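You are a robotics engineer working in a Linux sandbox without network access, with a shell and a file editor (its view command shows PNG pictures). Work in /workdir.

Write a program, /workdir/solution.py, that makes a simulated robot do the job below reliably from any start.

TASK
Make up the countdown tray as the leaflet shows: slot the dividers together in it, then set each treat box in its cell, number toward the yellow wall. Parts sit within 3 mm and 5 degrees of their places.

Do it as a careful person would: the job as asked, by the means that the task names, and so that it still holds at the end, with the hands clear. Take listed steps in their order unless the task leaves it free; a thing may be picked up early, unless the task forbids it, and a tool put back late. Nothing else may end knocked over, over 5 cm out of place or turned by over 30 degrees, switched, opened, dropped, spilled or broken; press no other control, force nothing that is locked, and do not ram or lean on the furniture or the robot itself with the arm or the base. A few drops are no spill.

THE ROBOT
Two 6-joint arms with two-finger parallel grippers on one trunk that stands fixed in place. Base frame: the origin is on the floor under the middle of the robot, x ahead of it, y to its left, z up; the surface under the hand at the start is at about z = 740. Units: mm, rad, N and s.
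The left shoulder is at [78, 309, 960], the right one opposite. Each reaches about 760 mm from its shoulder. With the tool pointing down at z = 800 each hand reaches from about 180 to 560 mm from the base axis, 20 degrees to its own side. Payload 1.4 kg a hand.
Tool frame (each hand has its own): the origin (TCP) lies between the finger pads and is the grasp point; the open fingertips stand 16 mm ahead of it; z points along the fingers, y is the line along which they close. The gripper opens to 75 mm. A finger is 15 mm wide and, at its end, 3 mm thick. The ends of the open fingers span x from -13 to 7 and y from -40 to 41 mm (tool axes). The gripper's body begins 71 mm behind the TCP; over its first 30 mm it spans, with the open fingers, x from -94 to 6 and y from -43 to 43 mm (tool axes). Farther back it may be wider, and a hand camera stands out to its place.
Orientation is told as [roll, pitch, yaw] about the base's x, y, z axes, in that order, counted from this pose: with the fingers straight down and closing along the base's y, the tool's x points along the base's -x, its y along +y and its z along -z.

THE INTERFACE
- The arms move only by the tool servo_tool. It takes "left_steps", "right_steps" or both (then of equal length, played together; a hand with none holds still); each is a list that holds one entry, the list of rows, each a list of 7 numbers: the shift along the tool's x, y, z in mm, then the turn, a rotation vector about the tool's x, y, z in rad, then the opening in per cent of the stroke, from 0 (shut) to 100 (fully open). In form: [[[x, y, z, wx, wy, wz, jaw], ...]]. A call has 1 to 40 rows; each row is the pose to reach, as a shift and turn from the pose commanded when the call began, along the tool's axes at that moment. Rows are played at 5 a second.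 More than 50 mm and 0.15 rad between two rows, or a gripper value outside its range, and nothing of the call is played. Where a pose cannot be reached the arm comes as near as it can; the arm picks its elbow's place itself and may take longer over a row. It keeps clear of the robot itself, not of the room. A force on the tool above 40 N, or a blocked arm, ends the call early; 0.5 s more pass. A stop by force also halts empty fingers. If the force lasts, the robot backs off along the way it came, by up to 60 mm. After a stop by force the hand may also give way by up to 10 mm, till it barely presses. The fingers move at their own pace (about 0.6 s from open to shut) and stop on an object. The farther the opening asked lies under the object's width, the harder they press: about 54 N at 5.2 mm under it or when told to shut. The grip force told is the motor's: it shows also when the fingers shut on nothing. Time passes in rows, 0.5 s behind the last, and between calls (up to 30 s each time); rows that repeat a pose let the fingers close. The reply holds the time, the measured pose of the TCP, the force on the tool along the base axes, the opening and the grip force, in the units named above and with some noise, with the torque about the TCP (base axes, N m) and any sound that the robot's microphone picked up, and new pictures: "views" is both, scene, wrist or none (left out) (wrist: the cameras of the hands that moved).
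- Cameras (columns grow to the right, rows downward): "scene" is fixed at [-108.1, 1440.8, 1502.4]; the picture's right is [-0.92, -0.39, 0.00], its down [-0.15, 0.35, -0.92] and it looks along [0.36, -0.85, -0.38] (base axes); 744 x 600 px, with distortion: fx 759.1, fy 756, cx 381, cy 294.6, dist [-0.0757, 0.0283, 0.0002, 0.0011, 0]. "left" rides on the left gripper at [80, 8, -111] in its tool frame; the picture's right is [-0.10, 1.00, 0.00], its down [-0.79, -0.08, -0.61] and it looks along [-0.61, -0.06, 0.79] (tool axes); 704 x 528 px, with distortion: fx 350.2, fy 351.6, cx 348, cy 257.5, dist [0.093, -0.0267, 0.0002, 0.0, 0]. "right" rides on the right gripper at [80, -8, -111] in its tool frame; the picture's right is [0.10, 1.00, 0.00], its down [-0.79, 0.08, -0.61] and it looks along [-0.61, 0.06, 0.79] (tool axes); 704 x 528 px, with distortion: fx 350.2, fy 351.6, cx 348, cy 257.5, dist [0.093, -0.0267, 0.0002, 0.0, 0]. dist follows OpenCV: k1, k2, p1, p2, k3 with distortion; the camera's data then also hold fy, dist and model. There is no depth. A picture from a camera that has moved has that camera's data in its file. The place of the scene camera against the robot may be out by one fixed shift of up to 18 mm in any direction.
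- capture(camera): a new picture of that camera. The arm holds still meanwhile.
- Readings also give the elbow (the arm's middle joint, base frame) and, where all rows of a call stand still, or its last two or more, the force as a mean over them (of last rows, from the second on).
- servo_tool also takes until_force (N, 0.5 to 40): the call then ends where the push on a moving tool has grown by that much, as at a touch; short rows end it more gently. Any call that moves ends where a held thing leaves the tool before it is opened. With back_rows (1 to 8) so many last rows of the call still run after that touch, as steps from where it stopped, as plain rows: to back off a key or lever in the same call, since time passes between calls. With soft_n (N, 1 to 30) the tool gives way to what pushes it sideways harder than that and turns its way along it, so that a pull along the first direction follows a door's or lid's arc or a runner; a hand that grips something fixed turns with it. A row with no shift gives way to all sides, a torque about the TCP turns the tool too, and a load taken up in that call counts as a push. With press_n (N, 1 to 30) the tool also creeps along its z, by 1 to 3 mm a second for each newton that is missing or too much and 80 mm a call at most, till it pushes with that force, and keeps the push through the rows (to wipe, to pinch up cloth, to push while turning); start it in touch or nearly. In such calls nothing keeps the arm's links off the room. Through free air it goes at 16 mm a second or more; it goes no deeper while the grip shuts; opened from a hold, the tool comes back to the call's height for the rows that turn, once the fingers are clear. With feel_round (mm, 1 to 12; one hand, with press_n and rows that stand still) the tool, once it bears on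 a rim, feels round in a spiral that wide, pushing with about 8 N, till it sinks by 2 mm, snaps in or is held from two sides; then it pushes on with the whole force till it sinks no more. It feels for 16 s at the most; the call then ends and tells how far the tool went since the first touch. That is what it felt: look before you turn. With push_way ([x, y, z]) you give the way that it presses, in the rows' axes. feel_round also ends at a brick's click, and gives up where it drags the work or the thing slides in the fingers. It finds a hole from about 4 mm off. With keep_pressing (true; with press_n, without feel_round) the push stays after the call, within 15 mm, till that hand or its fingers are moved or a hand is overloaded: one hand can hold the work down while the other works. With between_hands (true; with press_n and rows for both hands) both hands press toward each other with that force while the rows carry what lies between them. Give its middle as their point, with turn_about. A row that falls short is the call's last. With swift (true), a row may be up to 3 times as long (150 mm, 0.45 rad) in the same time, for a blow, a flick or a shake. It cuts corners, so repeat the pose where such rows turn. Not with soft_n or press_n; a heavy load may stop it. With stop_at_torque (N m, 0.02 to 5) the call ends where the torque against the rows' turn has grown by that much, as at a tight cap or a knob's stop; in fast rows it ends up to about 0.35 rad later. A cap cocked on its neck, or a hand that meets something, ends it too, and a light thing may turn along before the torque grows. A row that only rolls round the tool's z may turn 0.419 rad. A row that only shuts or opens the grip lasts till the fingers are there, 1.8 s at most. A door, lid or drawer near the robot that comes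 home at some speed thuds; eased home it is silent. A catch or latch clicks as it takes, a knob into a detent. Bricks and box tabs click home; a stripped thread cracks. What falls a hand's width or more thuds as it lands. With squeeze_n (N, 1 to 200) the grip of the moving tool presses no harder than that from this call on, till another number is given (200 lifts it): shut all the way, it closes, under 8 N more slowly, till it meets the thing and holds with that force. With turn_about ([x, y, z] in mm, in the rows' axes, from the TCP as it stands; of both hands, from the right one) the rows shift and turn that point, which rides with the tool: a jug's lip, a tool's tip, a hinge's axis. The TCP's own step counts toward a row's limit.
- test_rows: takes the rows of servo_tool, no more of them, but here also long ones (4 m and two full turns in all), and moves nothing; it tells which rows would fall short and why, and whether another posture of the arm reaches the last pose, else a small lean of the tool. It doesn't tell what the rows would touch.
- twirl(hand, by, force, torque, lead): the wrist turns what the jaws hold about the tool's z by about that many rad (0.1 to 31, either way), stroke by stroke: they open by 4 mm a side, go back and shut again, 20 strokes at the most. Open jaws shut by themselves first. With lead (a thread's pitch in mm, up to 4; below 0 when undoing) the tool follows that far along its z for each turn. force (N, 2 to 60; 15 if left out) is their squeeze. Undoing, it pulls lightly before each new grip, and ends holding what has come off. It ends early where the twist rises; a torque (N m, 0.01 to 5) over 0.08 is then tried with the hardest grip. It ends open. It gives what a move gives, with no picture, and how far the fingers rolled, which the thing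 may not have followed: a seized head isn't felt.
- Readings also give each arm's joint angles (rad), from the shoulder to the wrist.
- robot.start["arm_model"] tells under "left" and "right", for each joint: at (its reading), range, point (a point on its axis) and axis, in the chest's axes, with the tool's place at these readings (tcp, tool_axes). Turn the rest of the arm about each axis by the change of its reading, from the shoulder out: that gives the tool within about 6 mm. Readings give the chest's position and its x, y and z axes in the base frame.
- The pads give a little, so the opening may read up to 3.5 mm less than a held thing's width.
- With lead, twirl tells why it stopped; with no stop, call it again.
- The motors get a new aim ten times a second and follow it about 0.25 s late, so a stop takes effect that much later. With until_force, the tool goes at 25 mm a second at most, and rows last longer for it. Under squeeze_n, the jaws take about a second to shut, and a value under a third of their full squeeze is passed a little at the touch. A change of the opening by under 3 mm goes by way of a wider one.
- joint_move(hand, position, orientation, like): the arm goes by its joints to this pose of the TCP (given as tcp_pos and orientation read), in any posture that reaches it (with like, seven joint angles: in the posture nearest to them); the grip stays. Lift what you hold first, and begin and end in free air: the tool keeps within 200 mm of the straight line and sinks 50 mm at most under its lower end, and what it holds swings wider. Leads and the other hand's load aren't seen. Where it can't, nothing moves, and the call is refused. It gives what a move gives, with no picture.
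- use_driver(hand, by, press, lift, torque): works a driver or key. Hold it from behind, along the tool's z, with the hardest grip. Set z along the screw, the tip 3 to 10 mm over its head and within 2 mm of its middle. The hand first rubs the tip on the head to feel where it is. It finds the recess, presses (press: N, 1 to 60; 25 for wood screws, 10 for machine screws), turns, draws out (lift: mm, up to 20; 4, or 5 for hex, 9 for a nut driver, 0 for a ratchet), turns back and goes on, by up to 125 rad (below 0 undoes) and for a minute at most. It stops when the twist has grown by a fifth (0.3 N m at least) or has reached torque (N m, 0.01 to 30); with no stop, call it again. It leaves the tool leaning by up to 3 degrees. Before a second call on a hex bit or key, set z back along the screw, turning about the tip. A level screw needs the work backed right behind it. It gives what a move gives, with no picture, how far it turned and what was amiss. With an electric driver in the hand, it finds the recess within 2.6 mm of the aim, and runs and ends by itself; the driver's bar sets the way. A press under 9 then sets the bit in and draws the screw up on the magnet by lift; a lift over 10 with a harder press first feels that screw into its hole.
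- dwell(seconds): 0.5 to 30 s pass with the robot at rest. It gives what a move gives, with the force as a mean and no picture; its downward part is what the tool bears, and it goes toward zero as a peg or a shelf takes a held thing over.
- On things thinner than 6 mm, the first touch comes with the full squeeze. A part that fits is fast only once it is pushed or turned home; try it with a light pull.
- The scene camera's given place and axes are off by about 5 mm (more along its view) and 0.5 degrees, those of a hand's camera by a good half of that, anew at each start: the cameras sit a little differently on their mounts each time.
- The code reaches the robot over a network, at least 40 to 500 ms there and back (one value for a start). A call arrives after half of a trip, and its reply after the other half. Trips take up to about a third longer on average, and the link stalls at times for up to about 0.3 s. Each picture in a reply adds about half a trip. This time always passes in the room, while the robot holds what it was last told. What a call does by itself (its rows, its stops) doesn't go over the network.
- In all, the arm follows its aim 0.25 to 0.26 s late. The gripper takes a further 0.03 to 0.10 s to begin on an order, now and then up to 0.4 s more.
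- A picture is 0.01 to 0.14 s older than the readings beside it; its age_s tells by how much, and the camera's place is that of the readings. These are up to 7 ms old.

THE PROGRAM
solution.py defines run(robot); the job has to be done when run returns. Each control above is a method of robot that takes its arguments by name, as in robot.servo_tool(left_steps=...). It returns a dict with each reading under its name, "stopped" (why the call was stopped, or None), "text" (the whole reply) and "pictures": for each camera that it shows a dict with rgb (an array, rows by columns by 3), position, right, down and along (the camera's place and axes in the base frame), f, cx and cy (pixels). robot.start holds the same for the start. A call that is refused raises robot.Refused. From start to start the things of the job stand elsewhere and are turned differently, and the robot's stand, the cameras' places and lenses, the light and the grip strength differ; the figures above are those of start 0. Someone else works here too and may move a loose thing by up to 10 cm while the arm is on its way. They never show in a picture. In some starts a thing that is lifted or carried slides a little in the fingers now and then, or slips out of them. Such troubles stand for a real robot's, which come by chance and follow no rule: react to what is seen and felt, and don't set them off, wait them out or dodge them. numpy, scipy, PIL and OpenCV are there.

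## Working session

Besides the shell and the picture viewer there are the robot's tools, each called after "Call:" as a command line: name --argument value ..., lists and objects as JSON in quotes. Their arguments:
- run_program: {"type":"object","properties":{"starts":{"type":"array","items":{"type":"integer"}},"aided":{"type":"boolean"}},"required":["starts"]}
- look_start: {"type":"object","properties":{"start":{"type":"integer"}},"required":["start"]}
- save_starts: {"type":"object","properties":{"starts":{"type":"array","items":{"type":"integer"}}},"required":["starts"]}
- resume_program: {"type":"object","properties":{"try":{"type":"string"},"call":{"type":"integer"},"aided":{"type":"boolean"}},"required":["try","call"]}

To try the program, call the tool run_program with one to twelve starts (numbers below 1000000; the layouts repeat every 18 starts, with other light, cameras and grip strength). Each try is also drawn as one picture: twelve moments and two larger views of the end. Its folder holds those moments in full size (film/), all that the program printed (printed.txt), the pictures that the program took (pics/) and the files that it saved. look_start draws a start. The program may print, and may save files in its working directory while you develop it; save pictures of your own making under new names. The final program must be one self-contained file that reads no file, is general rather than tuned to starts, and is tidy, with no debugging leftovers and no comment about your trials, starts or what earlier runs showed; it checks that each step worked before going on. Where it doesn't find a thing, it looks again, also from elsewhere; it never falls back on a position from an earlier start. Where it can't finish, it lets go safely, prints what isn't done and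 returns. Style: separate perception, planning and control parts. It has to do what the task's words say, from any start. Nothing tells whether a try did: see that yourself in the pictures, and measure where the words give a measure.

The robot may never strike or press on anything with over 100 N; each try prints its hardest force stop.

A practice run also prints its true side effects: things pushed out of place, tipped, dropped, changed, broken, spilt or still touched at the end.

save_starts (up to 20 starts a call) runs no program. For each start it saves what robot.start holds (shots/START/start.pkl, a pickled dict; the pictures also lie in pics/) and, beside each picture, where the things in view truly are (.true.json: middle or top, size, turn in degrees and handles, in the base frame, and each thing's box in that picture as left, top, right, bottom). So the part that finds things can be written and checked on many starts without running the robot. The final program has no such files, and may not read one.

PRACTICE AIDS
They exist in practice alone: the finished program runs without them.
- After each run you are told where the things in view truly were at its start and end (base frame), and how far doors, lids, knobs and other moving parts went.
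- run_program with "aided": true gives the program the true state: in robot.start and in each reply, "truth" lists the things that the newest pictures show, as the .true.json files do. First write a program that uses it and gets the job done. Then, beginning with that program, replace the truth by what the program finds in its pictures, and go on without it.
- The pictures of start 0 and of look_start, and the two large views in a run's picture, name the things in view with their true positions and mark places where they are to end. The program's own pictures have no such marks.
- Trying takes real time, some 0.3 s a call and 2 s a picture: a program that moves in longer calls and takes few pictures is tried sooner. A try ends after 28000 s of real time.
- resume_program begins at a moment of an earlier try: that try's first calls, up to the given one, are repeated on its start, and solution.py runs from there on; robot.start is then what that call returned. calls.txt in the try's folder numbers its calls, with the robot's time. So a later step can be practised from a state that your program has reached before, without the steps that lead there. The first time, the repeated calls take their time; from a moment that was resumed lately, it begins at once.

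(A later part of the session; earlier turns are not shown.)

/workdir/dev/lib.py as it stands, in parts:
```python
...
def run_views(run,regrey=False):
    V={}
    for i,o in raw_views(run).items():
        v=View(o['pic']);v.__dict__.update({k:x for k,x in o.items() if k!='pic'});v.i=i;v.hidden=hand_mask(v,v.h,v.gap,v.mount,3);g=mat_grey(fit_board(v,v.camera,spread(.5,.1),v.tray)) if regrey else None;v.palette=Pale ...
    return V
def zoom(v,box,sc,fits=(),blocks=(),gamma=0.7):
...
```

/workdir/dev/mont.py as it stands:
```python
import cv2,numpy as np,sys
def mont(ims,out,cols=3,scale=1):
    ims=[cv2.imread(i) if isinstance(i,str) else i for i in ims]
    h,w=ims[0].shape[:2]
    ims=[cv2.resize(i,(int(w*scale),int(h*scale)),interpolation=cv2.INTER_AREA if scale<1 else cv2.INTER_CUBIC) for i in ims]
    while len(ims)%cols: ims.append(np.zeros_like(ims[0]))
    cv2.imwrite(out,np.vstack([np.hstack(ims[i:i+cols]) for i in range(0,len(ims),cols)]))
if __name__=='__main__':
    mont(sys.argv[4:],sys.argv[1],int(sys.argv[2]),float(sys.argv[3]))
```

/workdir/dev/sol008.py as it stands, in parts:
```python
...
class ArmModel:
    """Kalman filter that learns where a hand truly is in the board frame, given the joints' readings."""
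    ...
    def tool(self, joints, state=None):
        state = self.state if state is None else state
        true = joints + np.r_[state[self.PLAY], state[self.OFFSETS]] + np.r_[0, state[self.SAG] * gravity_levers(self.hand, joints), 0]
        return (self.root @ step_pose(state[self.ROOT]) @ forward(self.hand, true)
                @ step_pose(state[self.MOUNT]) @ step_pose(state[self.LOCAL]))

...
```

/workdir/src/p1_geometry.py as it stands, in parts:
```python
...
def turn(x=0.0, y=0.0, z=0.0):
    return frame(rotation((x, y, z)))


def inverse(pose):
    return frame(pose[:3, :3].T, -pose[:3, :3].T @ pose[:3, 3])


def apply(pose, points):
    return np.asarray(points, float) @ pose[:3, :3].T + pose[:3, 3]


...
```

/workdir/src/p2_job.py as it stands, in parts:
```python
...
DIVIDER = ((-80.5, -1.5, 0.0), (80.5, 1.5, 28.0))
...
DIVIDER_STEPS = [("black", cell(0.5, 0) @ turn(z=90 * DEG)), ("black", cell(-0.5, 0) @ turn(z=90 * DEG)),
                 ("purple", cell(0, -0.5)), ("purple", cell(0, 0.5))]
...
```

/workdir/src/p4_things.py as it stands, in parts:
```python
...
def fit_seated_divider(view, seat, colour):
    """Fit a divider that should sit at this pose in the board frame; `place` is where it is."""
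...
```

View /workdir/pics/a.png

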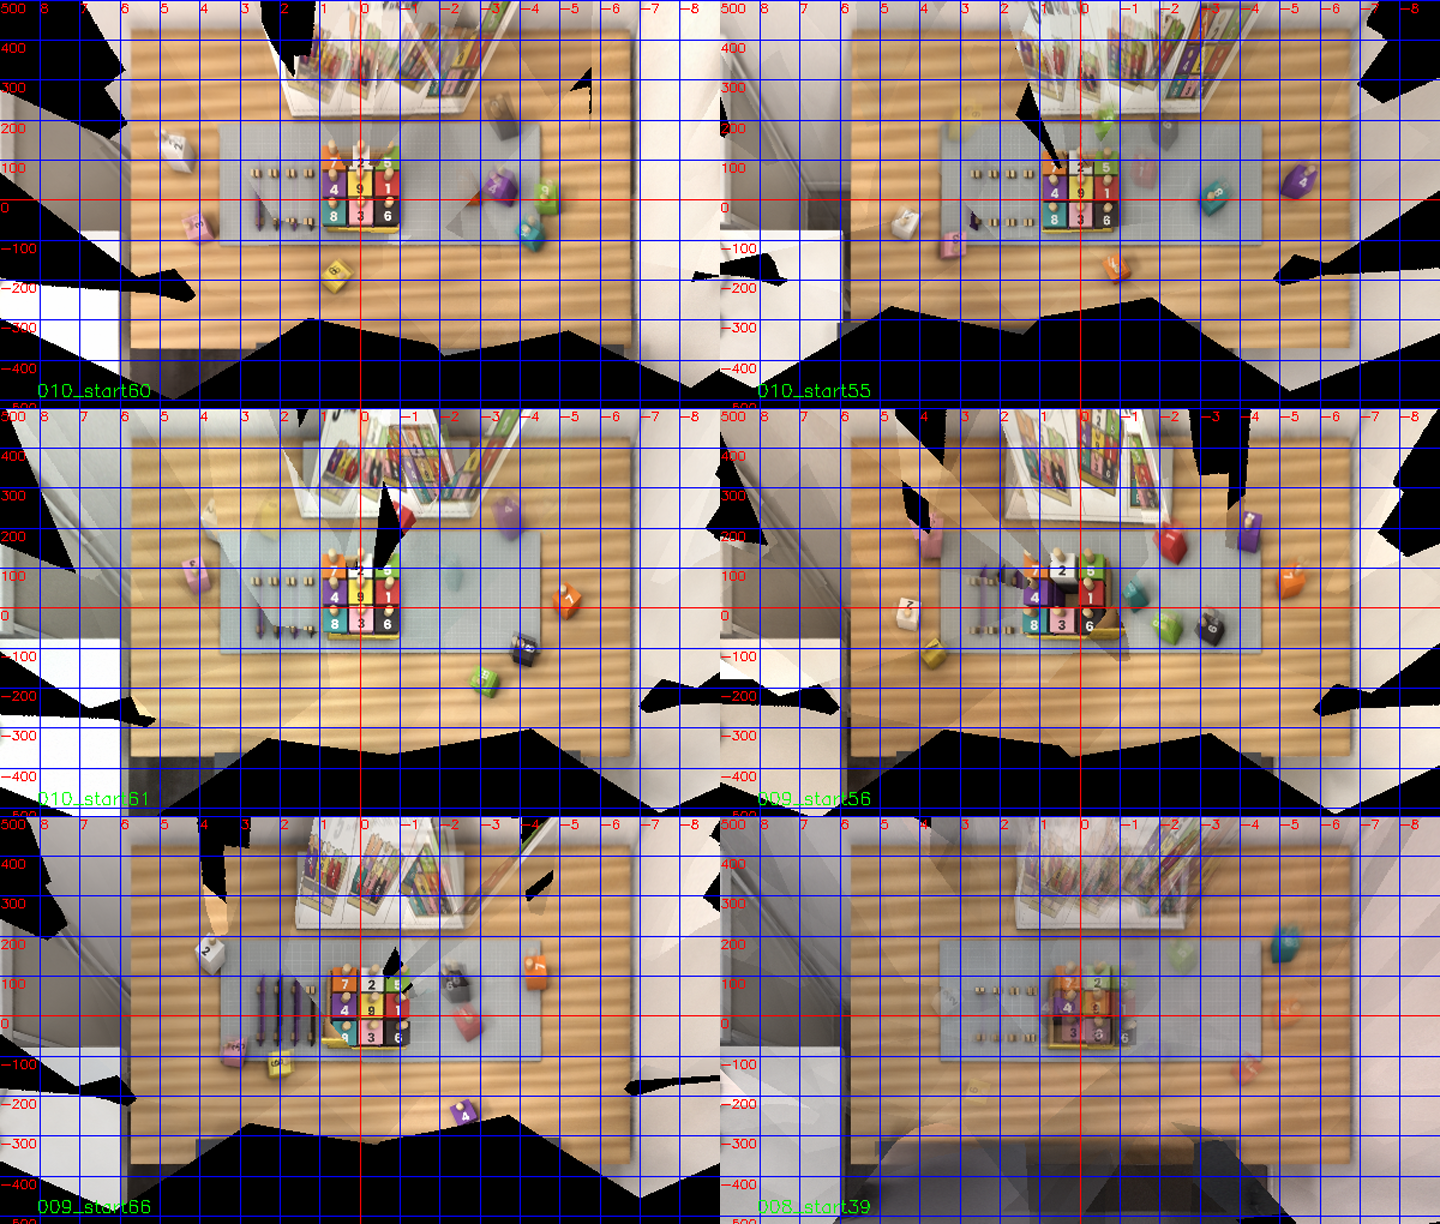

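```bash
cd /workdir && sed -n '/128 orange treat box/,/176 SETBACK/p' runs/010_start62/debug.txt | cut -c1-150 | head -32; cat > dev/t33.py <<'E'
exec(open('/workdir/dev/lib.py').read())
ims=[]
V=run_views('010_start62');v=V[148];ims.append(zoom(v,(0,0,704,400),1))
for run,i in (('010_start62',41),('010_start61',37),('010_start63',37)):
    v=run_views(run)[i];seat=v.tray@DIVIDER_STEPS[0][1]@turn(z=math.pi);f=fit_seated_divider(v,seat,'black')
    ims.append(zoom(v,(0,0,704,400),1,[f],[(inverse(v.camera)@seat,DIVIDER,(255,255,0))]))
mont(ims,'pics/a.png',2,1)
L,R=pickle.load(open('/workdir/runs/010_start60/log.pkl','rb'))
m=ArmModel('right',np.eye(4));m.__dict__.update(R[144]['model'])
for i in (10,108,244):
    q=np.delete(L[i][2]['right_joint angles'],2);T=m.tool(q);print(q,'centre',apply(T,(-44,0,-166.3)),m.root[:3,3])
E
python dev/t33.py
```

```text
 128 orange treat box
 128   plan right 4.1 pitch 8 [-173.75 -116.82]
 131    look True 746 tray 0 0 [-0.01  1.68] -0.47
 131    box shown 1.00 sup 1.35 col 1.00 knob 1.00 lead 1.75 [ 2.28  1.3   2.65  1.64 -0.67 -1.07]
 132       approach [-1.1   0.65  0.59]
 133       approach [-0.09  0.23  0.37]
 134    gap 13.3
 136    look True 219 tray 126 209 [0.49 1.3 ] -0.19
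 137    set down [0.34 0.34 0.55 0.55 0.36 0.36 0.58 0.58]
 139   plan left 2.2 pitch 40 False
 142    look True 286 tray 68 68 [0.41 1.57] -0.25
 142    box shown 0.90 sup 1.36 col 1.00 knob 1.00 lead 1.15 [-0.94  0.94 -0.28 -0.16 -0.19 -1.13]
 143       approach [-0.68 -1.87  1.88]
 144       approach [ 0.96 -0.4  -0.66]
 145       approach [ 0.85  0.98 -0.33]
 146    gap 13.3
 148    look True 221 tray 45 49 [0.41 1.57] -0.25
 148    held 109 121 [-0.39 -0.1   0.37 -1.73 -0.04 -1.05]
 148 SEEK TRAY
 150    look True 843 tray 140 156 [0.38 1.38] -0.23
 152    look True 754 tray 105 112 [0.38 1.36] -0.31
 154    look True 529 tray 30 48 [0.38 1.36] -0.31
 156    look True 453 tray 341 357 [0.44 1.43] -0.21
 158    look True 207 tray 60 65 [0.25 1.73] -0.33
 158    held 109 122 [-0.38 -0.08  0.41 -1.73 -0.07 -0.9 ]
 158 SEEK TRAY
 160    look True 854 tray 138 155 [0.39 1.38] -0.26
 162    look True 766 tray 106 114 [0.27 1.4 ] -0.34
 164    look True 535 tray 31 45 [0.27 1.4 ] -0.34
 166    look True 450 tray 338 350 [0.43 1.3 ] -0.24
 168    look True 226 tray 51 53 [0.44 1.31] -0.22
 168    held 111 124 [-0.37 -0.15  0.31 -1.71 -0.15 -0.7 ]
[-0.64 -0.16  1.75  1.48  1.49 -0.04] centre [-275.67 -624.05  451.98] [-471.25 -530.01  214.  ]
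[-0.64 -0.16  1.76  1.5   1.57  0.01] centre [-277.89 -622.91  448.92] [-471.25 -530.01  214.  ]
[-0.63 -0.15  1.77  1.48  1.58  0.  ] centre [-274.55 -623.9   445.85] [-471.25 -530.01  214.  ]
```

View /workdir/pics/a.png

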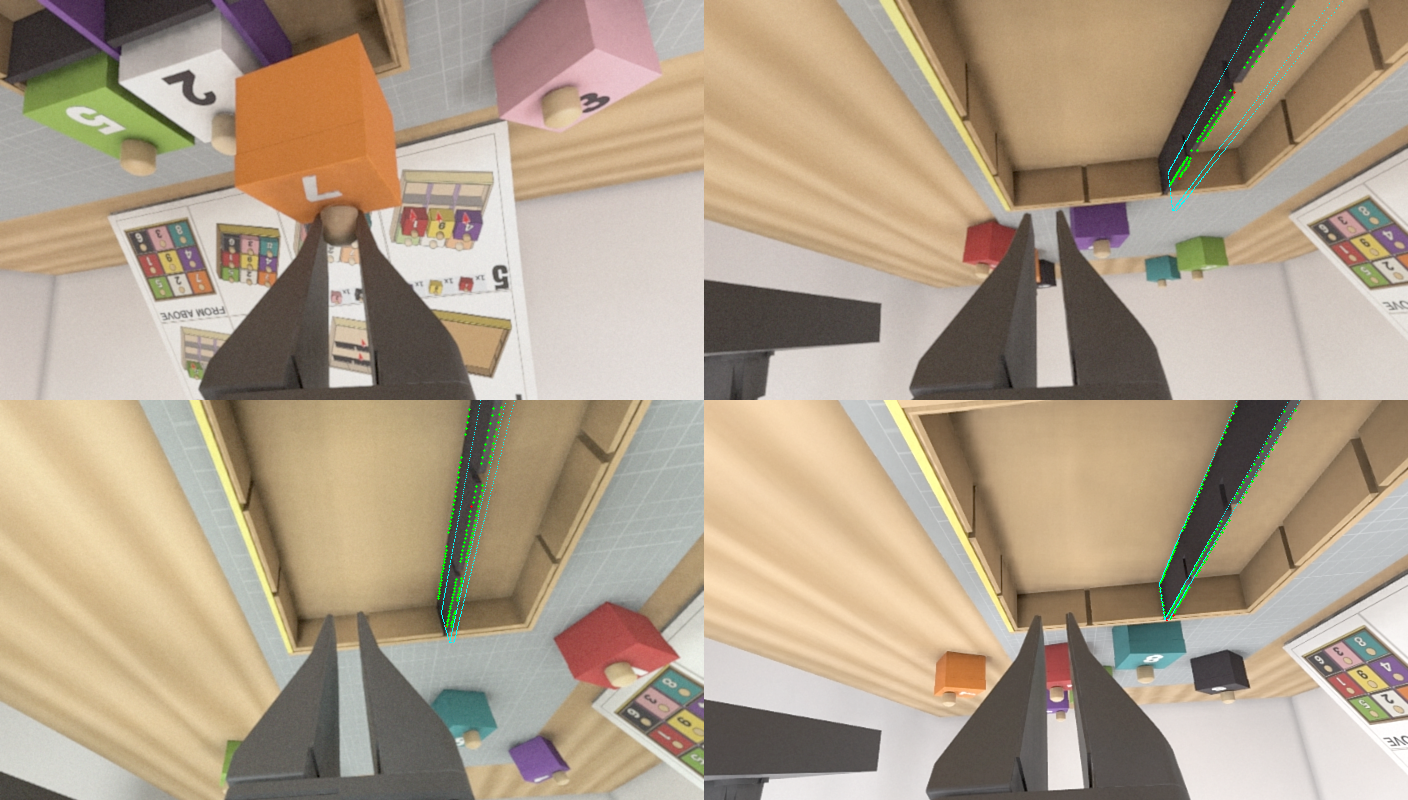

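```bash
cd /workdir; ls; wc -l src/* dev/*; cat dev/build.sh; cat dev/devlog.py
```

```text
dev
pics
runs
shots
solution.py
src
start0
summ.py
      129 src/p1_geometry.py
       40 src/p2_job.py
      130 src/p3_arm.py
      294 src/p4_see.py
      374 src/p4_things.py
      259 src/p5_plan.py
      166 src/p6_control.py
      200 src/p7_work.py
      279 src/p8_task.py
        1 dev/C007.npy
        1 dev/M15.npy
       74 dev/base.py
        3 dev/build.sh
       34 dev/devlog.py
       56 dev/e2.py
       30 dev/extract008.py
      106 dev/fit0.py
        8 dev/kin.py
       41 dev/lib.py
       19 dev/mkviews.py
        9 dev/mont.py
      314 dev/p7_old.py
       13 dev/pic.py
       57 dev/poses.pkl
       22 dev/replay.py
     1602 dev/sol008.py
       14 dev/t1.py
       11 dev/t10.py
       21 dev/t11.py
       18 dev/t12.py
        9 dev/t13.py
       15 dev/t14.py
       17 dev/t15.py
       20 dev/t16.py
        9 dev/t17.py
       33 dev/t18.py
       21 dev/t19.py
       11 dev/t2.py
       22 dev/t20.py
       36 dev/t21.py
       23 dev/t22.py
        8 dev/t23.py
       15 dev/t24.py
       21 dev/t25.py
       17 dev/t26.py
       15 dev/t27.py
       16 dev/t28.py
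        7 dev/t29.py
        5 dev/t3.py
        5 dev/t30.py
       15 dev/t31.py
       14 dev/t32.py
       11 dev/t33.py
       18 dev/t4.py
       28 dev/t5.py
       35 dev/t6.py
       51 dev/t7.py
       12 dev/t8.py
       27 dev/t9.py
    32949 dev/views.pkl
       28 dev/vis0.py
    37838 total
#!/bin/bash
# usage: build.sh [extra dev files...]
cd /workdir; cat src/p*.py "$@" > solution.py; python -c "import ast;ast.parse(open('solution.py').read())"


# ---- DEV ONLY
import pickle as _pk, time as _time, traceback as _tb, copy as _copy, sys as _sys
_DBG=[];_VIEWS={};LOG=None
def dbg(*a): _DBG.append('%4d '%(len(LOG.log)-1 if LOG else 0)+' '.join(str(x) for x in a))
def say(*a):
    dbg(*a);print('[%d t%.0f]'%(len(LOG.log)-1,LOG.now()),*a)
class _Log:
    def __init__(s,r): s._r=r;s.start=r.start;s.Refused=r.Refused;s.log=[('start',{},r.start)];s.t0=_time.time()
    def now(s): return [e[2]['t'] for e in s.log if 't' in e[2]][-1]
    def __getattr__(s,n):
        def f(**k):
            r=getattr(s._r,n)(**k);s.log.append((n,k,dict(r)))
            if r.get('stopped') or 'sound' in r.get('text','') or 'heard' in r.get('text',''): say('   CALL',r.get('stopped'),[l for l in r['text'].split('\n') if 'sound' in l or 'heard' in l])
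            return r
        return f
_look=Worker.look
def _look2(self):
    v=_look(self);arm=self.arm
    _VIEWS[len(LOG.log)-1]=dict(pic=LOG.log[-1][2]['pictures'][arm.hand],h=arm.hand,gap=arm.gap,mount=arm.model.mount,camera=v.camera,grey=v.palette.grey,tray=self.scene.tray,tool=arm.pose,on_board=v.on_board,fits=[],caller=_sys._getframe(1).f_code.co_name,model=_copy.deepcopy(arm.model.__dict__),joints=arm.joints,
        parts=[_copy.deepcopy(p.__dict__) for p in self.scene.dividers+self.scene.boxes],base=self.scene.base,load=self.load and self.load.name)
    return v
Worker.look=_look2
_run=run
def run(robot):
    np.set_printoptions(precision=2,suppress=True,linewidth=200)
    global LOG
    LOG=_Log(robot)
    try: _run(LOG)
    except Exception: print(_tb.format_exc())
    finally:
        open('debug.txt','w').write('\n'.join(_DBG)+'\n')
        _pk.dump((LOG.log,_VIEWS),open('log.pkl','wb'));print('real',round(_time.time()-LOG.t0),'cpu',round(_time.process_time()),'calls',len(LOG.log),'pics',sum(e[0]=='capture' for e in LOG.log))
```

```bash
cd /workdir; cat src/p1_geometry.py src/p2_job.py src/p3_arm.py
```

```text
"""Make up the countdown tray: slot the four dividers in, then set the nine treat boxes in their cells.

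The arms' readings are too coarse for the fits, so every hand picture is matched against the known
shapes (mat, tray, fingers, parts). That tells where the hand truly is and how it holds a part.
All places are in the board frame: origin on the mat under the tray's middle, x away from the
yellow wall, y toward the divider rack, z up. Units: mm, rad, N.

Parts of this file: geometry, the job, arm model, perception, planning, control, the task.
"""
import contextlib
import itertools
import math

import cv2
import numpy as np

# ======================================================================================
# Geometry
# ======================================================================================

EYE = np.eye(3)
DOWN = np.diag([-1.0, 1.0, -1.0])
DEG = math.pi / 180


def rotation(vector):
    return cv2.Rodrigues(np.asarray(vector, float))[0]


def rotation_vector(matrix):
    skew_part = np.array([matrix[2, 1] - matrix[1, 2], matrix[0, 2] - matrix[2, 0], matrix[1, 0] - matrix[0, 1]]) / 2
    sine, cosine = np.linalg.norm(skew_part), (np.trace(matrix) - 1) / 2
    if sine < 1e-6:
        return skew_part if cosine > 0 else cv2.Rodrigues(np.ascontiguousarray(matrix))[0].ravel()
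    return skew_part * math.atan2(sine, cosine) / sine


def frame(axes=EYE, origin=(0, 0, 0)):
    pose = np.eye(4)
    pose[:3, :3], pose[:3, 3] = axes, origin
    return pose


def shift(x=0.0, y=0.0, z=0.0):
    return frame(EYE, (x, y, z))


def turn(x=0.0, y=0.0, z=0.0):
    return frame(rotation((x, y, z)))


def inverse(pose):
    return frame(pose[:3, :3].T, -pose[:3, :3].T @ pose[:3, 3])


def apply(pose, points):
    return np.asarray(points, float) @ pose[:3, :3].T + pose[:3, 3]


def step_pose(step):
    """Pose of a six-number step: shift, then rotation vector."""
    return frame(rotation(step[3:]), step[:3])


def pose_step(pose):
    return np.r_[pose[:3, 3], rotation_vector(pose[:3, :3])]


def adjoint(pose):
    """Carries a small step from the axes of `pose` into the axes that `pose` is given in."""
    axes, (x, y, z) = pose[:3, :3], pose[:3, 3]
    cross = np.array([[0, -z, y], [z, 0, -x], [-y, x, 0]])
    return np.block([[axes, cross @ axes], [np.zeros((3, 3)), axes]])


def spread(millimetres, degrees):
    """Covariance of a pose from standard deviations, one for all axes or one for each."""
    return np.diag(np.r_[np.broadcast_to(millimetres, 3), np.broadcast_to(degrees, 3) * DEG] ** 2)


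def heading(pose):
    return math.atan2(pose[1, 0], pose[0, 0])


def flat(pose):
    """The level pose on the mat that has this pose's place and heading."""
    return shift(*pose[:2, 3]) @ turn(z=heading(pose))


def lean(pose):
    return math.acos(min(1.0, max(-1.0, pose[2, 2])))


def wrap(angle):
    return (angle + math.pi) % (2 * math.pi) - math.pi


def unit(vectors):
    return vectors / np.maximum(np.linalg.norm(vectors, axis=-1, keepdims=True), 1e-9)


def hand_pose(position, yaw, pitch):
    """Tool pose with its camera looking along `yaw` and the fingers tipped that way by `pitch`."""
    return frame(rotation((0, 0, yaw)) @ rotation((0, -pitch, 0)) @ DOWN, position)


def corners(low, high):
    return np.array(list(itertools.product(*zip(low, high))), float)


def points_along(start, end, spacing, margin=0.0):
    """Evenly spaced points on a line, and its direction at each."""
    start, end = np.asarray(start, float), np.asarray(end, float)
    length = np.linalg.norm(end - start)
    count = max(1, int((length - 2 * margin) / spacing))
    way = (end - start) / length
    distances = margin + (np.arange(count) + 0.5) * (length - 2 * margin) / count
    return start + distances[:, None] * way, np.tile(way, (count, 1))


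def ray_hits_block(eye, points, low, high):
    """Which sight lines from `eye` to `points` pass through the block between `low` and `high`."""
    rays = points - eye
    rays = np.where(np.abs(rays) < 1e-9, 1e-9, rays)
    first, second = (np.asarray(low) - eye) / rays, (np.asarray(high) - eye) / rays
    enter, leave = np.minimum(first, second).max(1), np.maximum(first, second).min(1)
    return (enter < leave) & (leave > 0) & (enter < 1)


# ======================================================================================
# The job: shapes and colours of the things, and the leaflet's steps
# ======================================================================================

MAT_HEIGHT = 746.0                                   # of the mat's top, in the robot's base frame
TABLE = -6.0
MAT = ((-115.0, -450.0, TABLE), (185.0, 350.0, 0.0))
GRID_PITCH = 10.0
RACK = (125.0, 167.0, 209.0, 251.0)                  # y of the places in the mat's divider rack

# Each thing's own frame has its origin in the middle of its underside; a box's number lies toward -x.
TRAY = ((-84.5, -84.5, 0.0), (84.5, 84.5, 32.0))
LINER = ((-78.0, -78.0, 4.0), (78.0, 78.0, 31.0))                  # the room inside the tray
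TRAY_FLOOR = 4.0
RIM = TRAY[1][2] - TRAY_FLOOR                        # height of the tray's rim over a seated part's underside
CELL_PITCH = 53.0
DIVIDER = ((-80.5, -1.5, 0.0), (80.5, 1.5, 28.0))
DIVIDER_BEVEL = 1.6                                  # of its lower corners
BOX = ((-23.5, -23.5, 0.0), (23.5, 23.5, 42.5))
KNOB_X, KNOB_RADIUS, KNOB_TOP = 11.5, 7.0, 57.5


def cell(row, column):
    return shift(row * CELL_PITCH, column * CELL_PITCH, TRAY_FLOOR)


DIVIDER_STEPS = [("black", cell(0.5, 0) @ turn(z=90 * DEG)), ("black", cell(-0.5, 0) @ turn(z=90 * DEG)),
                 ("purple", cell(0, -0.5)), ("purple", cell(0, 0.5))]
BOX_STEPS = {"green": cell(1, -1), "white": cell(1, 0), "orange": cell(1, 1),
             "red": cell(0, -1), "yellow": cell(0, 0), "purple": cell(0, 1),
             "black": cell(-1, -1), "pink": cell(-1, 0), "teal": cell(-1, 1)}

# Shares of red and green in per cent, and the range of lightness, all counted from the grey of the mat.
COLOURS = [("black", 36.3, 31.5, 0.08, 0.45), ("purple", 35.4, 21.4, 0.2, 0.9), ("green", 35.8, 45.6, 0.25, 1.0),
           ("orange", 57.0, 30.0, 0.35, 1.1), ("orange", 52.5, 30.5, 0.7, 1.1), ("red", 61.0, 20.0, 0.25, 0.85),
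           ("pink", 41.5, 28.6, 0.45, 1.1), ("pink", 39.6, 29.3, 1.0, 1.5), ("teal", 20.0, 39.7, 0.25, 0.95),
           ("white", 35.8, 33.1, 0.8, 1.5), ("white", 34.0, 33.2, 1.35, 2.0),
           ("yellow", 46.5, 38.2, 0.45, 1.3), ("yellow", 43.5, 38.2, 0.8, 1.5), ("yellow", 40.6, 38.2, 1.0, 1.7),
           ("wood", 41.8, 33.9, 0.5, 1.5), ("wood", 46.0, 33.0, 0.25, 0.8), ("grey", 33.3, 33.3, 0.4, 1.15)]

# ======================================================================================
# Arm model: kinematics, and the readings' errors as learnt from the pictures
# ======================================================================================

SIDE = {"left": 1, "right": -1}
UPPER_ARM, FOREARM, FOREARM_BEND = 264.0, math.hypot(60, 245), math.atan2(60, 245)
SHOULDER_OFFSET, WRIST_LINK, HAND_LENGTH, HAND_OFFSET = 20.0, 74.0, 166.3, 44.0
JOINT_LOW = np.array([-2.583, -1.536, FOREARM_BEND, -1.536, 0.035, -2.059])
JOINT_HIGH = np.array([3.019, 2.059, 3.054, 1.536, 3.107, 2.059])
BACKLASH = 0.0025                                    # play of the first joint, to either side


def arm_root(hand):
    return shift(60.0, 300.0 * SIDE[hand], 960.0)


def forward(hand, joints):
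    """Tool pose in the frame of the arm's root."""
    side = SIDE[hand]
    upper, fore, wrist = joints[1], joints[1] + joints[2] - FOREARM_BEND, joints[1] + joints[2] + joints[3]
    link, across = np.array([math.sin(wrist), 0, math.cos(wrist)]), np.array([math.cos(wrist), 0, -math.sin(wrist)])
    centre = WRIST_LINK * link + [SHOULDER_OFFSET + UPPER_ARM * math.sin(upper) + FOREARM * math.sin(fore), 0,
                                  UPPER_ARM * math.cos(upper) + FOREARM * math.cos(fore)]
    z = math.sin(joints[4]) * link + [0, -side * math.cos(joints[4]), 0]
    axes = rotation(-side * joints[5] * z) @ np.array([across, np.cross(z, across), z]).T
    return turn(z=-side * joints[0]) @ frame(axes, centre + HAND_LENGTH * z + HAND_OFFSET * axes[:, 0])


def backward(hand, pose):
    """Joint angles for a tool pose in the frame of the arm's root; the elbow is straight if it is too far."""
    side = SIDE[hand]
    centre = pose[:3, 3] - HAND_LENGTH * pose[:3, 2] - HAND_OFFSET * pose[:3, 0]
    azimuth = math.atan2(centre[1], centre[0])
    x, _, z = (rotation((0, 0, -azimuth)) @ pose[:3, :3]).T
    wrist = math.atan2(z[0], z[2]) % (2 * math.pi)
    out = math.hypot(centre[0], centre[1]) - WRIST_LINK * math.sin(wrist) - SHOULDER_OFFSET
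    up = centre[2] - WRIST_LINK * math.cos(wrist)
    cosine = min(1.0, max(-1.0, (out ** 2 + up ** 2 - UPPER_ARM ** 2 - FOREARM ** 2) / (2 * UPPER_ARM * FOREARM)))
    bend = math.acos(cosine)
    upper = math.atan2(out, up) - math.atan2(FOREARM * math.sin(bend), UPPER_ARM + FOREARM * cosine)
    across = np.array([math.cos(wrist), 0, -math.sin(wrist)])
    roll = -side * math.atan2(np.cross(across, x) @ z, across @ x)
    elbow = bend + FOREARM_BEND
    return np.array([-side * azimuth, upper, elbow, wrist - upper - elbow, math.acos(min(1.0, max(-1.0, -side * z[1]))), roll])


def within_range(joints):
    return np.clip(joints, JOINT_LOW + [0.01, 0.01, 0.12, 0.01, 0.01, 0.01], JOINT_HIGH - 0.01)


def joint_margin(joints):
    """How far the nearest joint is from the end of its range; a straight elbow counts as one."""
    margins = np.minimum(joints - JOINT_LOW, JOINT_HIGH - joints)
    margins[2] -= 0.25
    return float(margins.min())


def gravity_levers(hand, joints):
    """Rough share of the arm's weight that each of the joints 2 to 5 bears."""
    hand_mass = apply(forward(hand, np.r_[0.0, joints[1:]]), (-HAND_OFFSET, 0, -110))
    elbow = SHOULDER_OFFSET + UPPER_ARM * math.sin(joints[1])
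    wrist = elbow + FOREARM * math.sin(joints[1] + joints[2] - FOREARM_BEND)
    return np.array([(hand_mass[0] + 0.7 * elbow) / 700, (hand_mass[0] - elbow) / 250,
                     (hand_mass[0] - wrist) / 100, -SIDE[hand] * hand_mass[1] / 50])


class ArmModel:
    """Kalman filter that learns where a hand truly is in the board frame, given the joints' readings."""

    ROOT, OFFSETS, SAG, MOUNT, PLAY, LOCAL = slice(0, 6), slice(6, 11), slice(11, 15), slice(15, 21), 21, slice(22, 28)
    LOCAL_SPREAD = spread(0.5, 0.1)

    def __init__(self, hand, mount):
        self.hand, self.mount = hand, mount
        self.root = shift(z=-MAT_HEIGHT) @ arm_root(hand)
        self.state = np.zeros(28)
        self.state[4], self.state[self.SAG] = -1.2 * DEG, np.array([0.65, 0.2, 0.45, 0.5]) * DEG
        deviations = np.r_[30, 30, 4, np.array([0.5, 0.6, 3]) * DEG, np.array([1, 1.5, 2, 2.5, 2.5]) * DEG,
                           np.full(4, 0.3 * DEG), np.full(3, 1.0), np.full(3, 0.3 * DEG), BACKLASH]
        self.covariance = np.diag(np.r_[deviations ** 2, np.diag(self.LOCAL_SPREAD)])

    def tool(self, joints, state=None):
        state = self.state if state is None else state
        true = joints + np.r_[state[self.PLAY], state[self.OFFSETS]] + np.r_[0, state[self.SAG] * gravity_levers(self.hand, joints), 0]
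        return (self.root @ step_pose(state[self.ROOT]) @ forward(self.hand, true)
                @ step_pose(state[self.MOUNT]) @ step_pose(state[self.LOCAL]))

    def joints_for(self, pose, rounds=3):
        """Readings at which the tool truly has this pose; fewer rounds give a rougher answer."""
        to_root = inverse(self.root @ step_pose(self.state[self.ROOT]))
        wanted = backward(self.hand, to_root @ pose)
        joints = wanted - np.r_[0, self.state[self.OFFSETS]]
        for _ in range(rounds):
            joints = joints + wanted - backward(self.hand, to_root @ self.tool(joints))
        return joints

    def _sensitivity(self, joints, state):
        back = inverse(self.tool(joints, state))
        return np.stack([pose_step(back @ self.tool(joints, state + 1e-4 * way)) / 1e-4 for way in np.eye(len(state))], 1)

    def camera(self, joints):
        """Expected camera pose, and its covariance in the camera's axes."""
        change = adjoint(inverse(self.mount)) @ self._sensitivity(joints, self.state)
        return self.tool(joints) @ self.mount, change @ self.covariance @ change.T

    def moved(self, before, after, centred):
        """Let the short-lived errors fade over a move; `centred` if it ended with a dither."""
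        keep = math.exp(-np.abs(after - before).max() / 0.25 - 0.05)
        scale = np.ones(len(self.state))
        scale[self.PLAY], scale[self.LOCAL] = 0.0, keep
        play = 0.0 if centred else np.clip(self.state[self.PLAY] - (after[0] - before[0]), -BACKLASH, BACKLASH)
        self.state *= scale
        self.state[self.PLAY] = play
        self.covariance *= np.outer(scale, scale)
        self.covariance[self.PLAY, self.PLAY] = (0.7 * BACKLASH) ** 2
        self.covariance[self.LOCAL, self.LOCAL] += (1 - keep ** 2) * self.LOCAL_SPREAD

    def observe(self, joints, camera, covariance):
        """Take in a measured camera pose with its covariance in the camera's axes."""
        measured = camera @ inverse(self.mount)
        noise = adjoint(self.mount) @ covariance @ adjoint(self.mount).T + spread(0.1, 0.03)
        state = self.state
        for _ in range(2):
            change = self._sensitivity(joints, state)
            gain = self.covariance @ change.T @ np.linalg.inv(change @ self.covariance @ change.T + noise)
            surprise = pose_step(inverse(self.tool(joints, state)) @ measured) + change @ (state - self.state)
            state = self.state + gain @ surprise
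        self.state, self.covariance = state, self.covariance - gain @ change @ self.covariance
```

```bash
cd /workdir; cat src/p4_see.py
```

```text
# ======================================================================================
# Perception: matching known shapes to a picture
# ======================================================================================

class View:
    """One picture of a hand camera. `camera` is its pose in the board frame, once that is known."""

    def __init__(self, picture):
        self.rgb = picture["rgb"].astype(np.float32)
        self.size = np.array(self.rgb.shape[1::-1])
        self.focal = np.array([picture["f"], picture.get("fy", picture["f"])])
        self.centre = np.array([picture["cx"], picture["cy"]])
        self.distortion = np.array(picture.get("dist", np.zeros(5)), float)
        self.level = float(np.percentile(self.rgb[::4, ::4].sum(-1), 70))
        self.hidden = np.zeros(self.rgb.shape[:2], np.uint8)       # pixels that the hand covers
        self.camera = self.palette = self.labels = None
        self.on_board, self.tray_edges = False, 0                  # whether the mat was matched, and how much of the tray

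    def project(self, points):
        """Pixels of points given in the camera's frame."""
        plane = points[..., :2] / np.maximum(points[..., 2:], 1e-3)
        square = np.minimum((plane ** 2).sum(-1, keepdims=True), 3.0)
        k1, k2, p1, p2, k3 = self.distortion
        skew = 2 * plane * (plane @ [p2, p1])[..., None] + square * [p2, p1]
        return (plane * (1 + square * (k1 + square * (k2 + square * k3))) + skew) * self.focal + self.centre

    def rays(self, pixels):
        """Sight lines, in the camera's frame, of these pixels."""
        matrix = np.array([[self.focal[0], 0, self.centre[0]], [0, self.focal[1], self.centre[1]], [0, 0, 1]])
        plane = cv2.undistortPoints(np.asarray(pixels, float).reshape(-1, 1, 2), matrix, self.distortion).reshape(-1, 2)
        return np.c_[plane, np.ones(len(plane))]

    def inside(self, pixels, margin=2):
        """Which pixels lie in the picture and beside the hand."""
        nearest = np.clip(np.round(pixels), 0, self.size - 1).astype(int)
        return ((pixels >= margin) & (pixels <= self.size - 1 - margin)).all(-1) & (self.hidden[nearest[..., 1], nearest[..., 0]] == 0)

    def shows(self, points, margin=2):
        return (points[..., 2] > 20) & self.inside(self.project(points), margin)

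    def sample(self, pixels, image=None):
        if not pixels.size:
            return np.zeros(pixels.shape[:-1] + (3,))
        places = pixels.reshape(len(pixels), -1, 2).astype(np.float32)
        values = cv2.remap(self.rgb if image is None else image, places, None, cv2.INTER_LINEAR, borderMode=cv2.BORDER_REPLICATE)
        return values.reshape(*pixels.shape[:-1], -1)


class Profiles:
    """Colours across a shape's edges. `pose` takes the shape's points into the camera's frame."""

    def __init__(self, view, pose, points, ways, reach):
        shown = view.shows(apply(pose, points), 4)
        self.view, self.points, self.ways, self.reach = view, points[shown], ways[shown], reach
        self.pixels = view.project(apply(pose, self.points))
        along = unit(view.project(apply(pose, self.points + 0.1 * self.ways)) - self.pixels)
        self.normals = along[:, ::-1] * [1, -1]
        across, beside = np.arange(-reach - 3, reach + 4), np.array([-1.5, 0, 1.5])
        places = (self.pixels[:, None, None] + across[:, None, None] * self.normals[:, None, None]
                  + beside[:, None] * along[:, None, None])
        self.colours = view.sample(places).mean(2)
        self.light = self.colours.sum(-1)
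        self.warmth = (self.colours[..., 0] - self.colours[..., 2]) / (self.light + 10)

    def at(self, values, offset):
        """A profile's values `offset` pixels along the normal from each place that is searched."""
        return values[:, 3 + offset:values.shape[1] - 3 + offset]

    def slope(self, values):
        return self.at(values, 1) - self.at(values, -1) + 0.4 * (self.at(values, 2) - self.at(values, -2))

    def matches(self, strength, allowed, least, weight=1.0):
        """The strongest allowed peak of each profile, as rows of point, normal, pixel and weight."""
        peaks = (strength[:, 1:-1] >= strength[:, :-2]) & (strength[:, 1:-1] >= strength[:, 2:]) & allowed[:, 1:-1]
        nearness = 1 - 0.3 * (np.arange(1 - self.reach, self.reach) / self.reach) ** 2
        rows, best = np.arange(len(strength)), (strength[:, 1:-1] * peaks * nearness).argmax(1) + 1
        before, top, after = (strength[rows, best + step] for step in (-1, 0, 1))
        offset = best - self.reach + np.clip((before - after) / np.minimum(2 * (before - 2 * top + after), -1e-6), -0.5, 0.5)
        pixels = self.pixels + self.normals * offset[:, None]
        found = peaks[rows, best - 1] & (top > least) & self.view.inside(pixels, 4)
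        return np.c_[self.points, self.normals, pixels, np.broadcast_to(weight, len(rows))][found]


class Fit:
    """Pose of a shape in the camera's frame, fitted to its edges, starting from an expected pose.

    `find_edges(pose, reach)` gives the matches within `reach` pixels. Covariances are in the shape's axes.
    """

    def __init__(self, view, expected, covariance, find_edges, reaches, start=None):
        self.view, self.pose = view, expected if start is None else start
        prior = np.linalg.inv(covariance)
        for reach in reaches:
            self.matches = find_edges(self.pose, reach)
            scale = max(reach / 3, 0.7)
            for _ in range(3):
                self.errors, change = self._linearise()
                weights = self.matches[:, 7] / (1 + (self.errors / scale) ** 2) ** 2 / scale ** 2
                self.information = (change * weights[:, None]).T @ change
                pull = change.T @ (weights * self.errors) - prior @ pose_step(inverse(expected) @ self.pose)
                self.pose = self.pose @ step_pose(np.linalg.solve(self.information + prior, pull))
        self.covariance = np.linalg.inv(self.information + prior)
        self.inliers = int((np.abs(self.errors) < 0.8).sum())
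        self.share = self.inliers / max(len(self.errors), 1)

    def _linearise(self):
        points, normals, found = self.matches[:, :3], self.matches[:, 3:5], self.matches[:, 5:7]
        seen = apply(self.pose, points)
        pixels = self.view.project(seen)
        slopes = np.stack([((self.view.project(seen + 0.01 * axis) - pixels) * normals).sum(1) / 0.01
                           for axis in self.pose[:3, :3].T], 1)
        return ((found - pixels) * normals).sum(1), np.hstack([slopes, np.cross(points, slopes)])


def reaches_from(pixels):
    """Search widths that narrow down from this many pixels."""
    reaches = [int(min(max(pixels, 4), 45))]
    while reaches[-1] > 4:
        reaches.append(max(4, int(reaches[-1] * 0.6)))
    return reaches + [3, 3, 2]


def block_edges(eye, block, spacing, faces_seen=1, margin=1.5):
    """Points on those edges of a block that bound one face seen from `eye` (its outline) or two (its creases).

    On the outline the profiles' normals point into the block.
    """
    bounds = np.array(block, float)
    seen = np.array([eye < bounds[0], eye > bounds[1]])
    points, ways = [np.zeros((0, 3))], [np.zeros((0, 3))]
    for axis, end_a, end_b in itertools.product(range(3), (0, 1), (0, 1)):
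        a, b = (axis + 1) % 3, (axis + 2) % 3
        if int(seen[end_a, a]) + int(seen[end_b, b]) == faces_seen:
            line = bounds.copy()
            line[:, a], line[:, b] = bounds[end_a, a], bounds[end_b, b]
            if np.cross(line[1] - line[0], line[0] - eye) @ (bounds.mean(0) - line[0]) < 0:
                line = line[::-1]
            along, way = points_along(*line, spacing, min(margin, 0.3 * np.ptp(line[:, axis])))
            points.append(along)
            ways.append(way)
    return np.vstack(points), np.vstack(ways)


def join(lines):
    points, ways = zip(*lines)
    return np.vstack(points), np.vstack(ways)


# ---- The board: mat outline, tray outline and the mat's grid --------------------------

def _board_lines():
    (x0, y0, _), (x1, y1, _) = MAT
    ring = [(x0, y0, 0), (x0, y1, 0), (x1, y1, 0), (x1, y0, 0), (x0, y0, 0)]
    x0, y0, x1, y1 = x0 + GRID_PITCH, y0 + GRID_PITCH, x1 - GRID_PITCH, y1 - GRID_PITCH
    grid = ([points_along((x, y0, 0), (x, y1, 0), GRID_PITCH) for x in np.arange(x0, x1 + 1, GRID_PITCH)]
            + [points_along((x0, y, 0), (x1, y, 0), GRID_PITCH) for y in np.arange(y0, y1 + 1, GRID_PITCH)])
    return join([points_along(a, b, 8, 3) for a, b in zip(ring, ring[1:])]), join(grid)


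MAT_OUTLINE, MAT_GRID = _board_lines()
MAT_WARMTH = 0.075                                   # the grey mat stays below this, wood and card lie above


def mat_border_matches(view, pose, points, ways, reach):
    """Edges with the grey mat on one side and wood or card on the other."""
    across = Profiles(view, pose, points, ways, reach)
    on_mat = (across.at(across.warmth, -3) < MAT_WARMTH) & (across.at(across.light, -3) > 0.45 * view.level)
    on_wood = np.maximum(across.at(across.warmth, 2), across.at(across.warmth, 3)) > MAT_WARMTH + 0.015
    return across.matches(across.slope(across.colours[..., 0] - across.colours[..., 2]), on_mat & on_wood, 18, 0.2)


def grid_matches(view, pose, points, ways, reach):
    """Thin bright lines on the mat, where they lie far enough apart in the picture."""
    across = Profiles(view, pose, points, ways, reach)
    neighbours = view.project(apply(pose, across.points + GRID_PITCH * across.ways[:, [1, 0, 2]]))
    light, at = across.light, across.at
    ridge = 2 * at(light, 0) + at(light, 1) + at(light, -1) - 2 * at(light, 2) - 2 * at(light, -2)
    plain = ((np.abs(((neighbours - across.pixels) * across.normals).sum(1)) > max(6, 2.1 * reach))
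             & (light.min(1) > 0.45 * view.level) & (np.ptp(across.colours, axis=2) < 1.2 * MAT_WARMTH * light).all(1))
    even = np.abs(at(light, 3) - at(light, -3)) < 0.5 * ridge
    return across.matches(ridge / (at(light, 0) + 1), even & plain[:, None], 0.035, 0.2)


def fit_board(view, camera, covariance, tray=None):
    """Fit the mat, starting from an expected camera pose with its covariance in the camera's axes.

    Where the tray's pose is not known yet, the tray stands at the origin and is fitted along.
    """
    to_tray = np.eye(4) if tray is None else inverse(tray)

    def find_edges(pose, reach):
        eye = inverse(pose)[:3, 3]

        def unhidden(points, ways):
            free = ~ray_hits_block(apply(to_tray, eye), apply(to_tray, points), (-88, -88, -1), (88, 88, 34))
            return points[free], ways[free]

        borders = [unhidden(*MAT_OUTLINE)] + ([block_edges(eye, TRAY, 4)] if tray is None else [])
        found = [mat_border_matches(view, pose, *join(borders), reach)]
        if reach <= (3 if tray is None else 10):
            found.append(grid_matches(view, pose, *unhidden(*MAT_GRID), reach))
        return np.vstack(found)

    deviations = np.sqrt(np.diag(covariance))
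    pixels = 3.5 * view.focal[0] * (deviations[:3].max() / max(camera[2, 3], 100) + deviations[3:].max())
    return Fit(view, inverse(camera), adjoint(camera) @ (4 * covariance) @ adjoint(camera).T, find_edges, reaches_from(pixels))


def board_fit_is_good(fit):
    return fit.inliers >= 100 and fit.share >= 0.7


def guess_board(view, camera):
    """Likely poses of the board in the frame of `camera`, best first: the mat and tray seen as from above."""
    cell, low, high = 8.0, np.array([100.0, -900.0]), np.array([1000.0, 900.0])
    x, y = np.meshgrid(np.arange(low[0], high[0], cell), np.arange(low[1], high[1], cell), indexing="ij")
    seen = apply(inverse(camera), np.stack([x, y, np.full(x.shape, 5.0)], -1))
    colours = view.sample(view.project(seen), cv2.blur(view.rgb, (5, 5)))
    light = colours.sum(-1)
    grey = (np.ptp(colours, axis=-1) < MAT_WARMTH * light) & (light > 0.65 * view.level)
    wood = (colours[..., 0] - colours[..., 2] > (MAT_WARMTH + 0.015) * light) & (light > 0.5 * view.level)
    evidence = ((grey * 1.0 - wood) * view.shows(seen)).astype(np.float32)
    dx, dy = np.meshgrid(np.arange(-45, 46) * cell, np.arange(-68, 69) * cell, indexing="ij")
    guesses = []
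    for yaw in np.arange(-30, 31, 5) * DEG:
        local = np.stack([dx, dy], -1) @ rotation((0, 0, yaw))[:2, :2]

        def within(block, margin):
            return ((local > np.array(block[0][:2]) - margin) & (local < np.array(block[1][:2]) + margin)).all(-1)

        template = 2.0 * within(MAT, 0) - within(MAT, 40) - 4.0 * within(TRAY, 0)
        score = cv2.filter2D(evidence, -1, template.astype(np.float32), borderType=cv2.BORDER_CONSTANT)
        best = np.unravel_index(score.argmax(), score.shape)
        guesses.append((float(score.max()), shift(x[best], y[best]) @ turn(z=yaw)))
    return [pose for _, pose in sorted(guesses, key=lambda guess: -guess[0])[:3]]


def find_board(view, camera):
    """Fit of the mat with the tray on it, anywhere in a picture; None if they do not show."""
    fits = [fit_board(view, inverse(guess) @ camera, spread(8, 2)) for guess in guess_board(view, camera)]
    fit = max(fits, key=lambda fit: fit.inliers)
    on_tray = (np.abs(fit.errors) < 0.8) & (fit.matches[:, 2] > 1)
    return fit if board_fit_is_good(fit) and on_tray.sum() >= 35 else None


# ---- The hand itself --------------------------------------------------------------------

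FINGER_FACE, FINGER_TIP = 7.5, 11.7                  # x and z of the finger's corner that the camera sees
FINGER_BACKS = ((2.0, 6.0, 8.3, 21.3), (2.6, 6.5, 8.8, 21.7))      # thickness of either finger ...
FINGER_LEVELS = (8.7, -13.3, -19.3, -50.3)                         # ... at these z
FINGER_SECTIONS = ((12.2, -8, 2.6), (-16, -20, 7), (-54, -55, 23.5), (-71, -90, 23.5))    # z, least x and thickness


def finger_lines(hand, gap):
    """Points on the outline of the fingers' backs and tips, with normals that point off the fingers."""
    backs, tips = [], []
    for way, thickness in zip((-SIDE[hand], SIDE[hand]), FINGER_BACKS):
        knots = [(FINGER_FACE, way * (gap / 2 + y), z) for y, z in zip(thickness, FINGER_LEVELS)][::way]
        backs += [points_along(*knots[:2], 2), points_along(*knots[2:], 2)]
        middle = way * (gap / 2 + 1.1)
        tips.append(points_along((FINGER_FACE, middle - 0.5, FINGER_TIP), (FINGER_FACE, middle + 0.5, FINGER_TIP), 0.24))
    return join(backs), join(tips)


def fit_fingers(view, hand, gap, mount, covariance):
    """Fit the open fingers: this gives the camera's true place on the hand."""
    backs, tips = finger_lines(hand, gap)

    def find_edges(pose, reach):
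        found = []
        for (points, ways), weight in ((backs, 0.3), (tips, 1.0))[:1 if reach > 12 else 2]:
            across = Profiles(view, pose, points, ways, reach)
            dark = (across.at(across.light, -3) < 0.75 * view.level) & (np.abs(across.at(across.warmth, -3)) < 0.13)
            found.append(across.matches(across.slope(across.light), dark, 80, weight))
        return np.vstack(found)

    return Fit(view, inverse(mount), covariance, find_edges, (30, 20, 13, 12, 10, 5, 3, 2, 2))


def hand_mask(view, hand, gap, mount, margin):
    """Pixels that the hand covers, with `margin` pixels to spare."""
    mask = np.zeros(view.rgb.shape[:2], np.uint8)
    solids = [corners((-94, -43, -125), (8, 43, -71))]
    for way in (-1, 1):
        rings = [corners((far, way * gap / 2, z), (FINGER_FACE, way * (gap / 2 + thickness), z)) for z, far, thickness in FINGER_SECTIONS]
        solids += [np.vstack(pair) for pair in zip(rings, rings[1:])]
    slider = SIDE[hand] * (gap / 2 + 23.5)
    solids.append(corners((-20, slider, -77), (8, slider - SIDE[hand] * 58, -66)))
    for solid in solids:
        pixels = view.project(apply(inverse(mount), solid))
        cv2.fillConvexPoly(mask, cv2.convexHull(np.round(pixels).astype(np.int32)), 1)
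    return cv2.dilate(mask, np.ones((2 * margin + 1, 2 * margin + 1), np.uint8))
```

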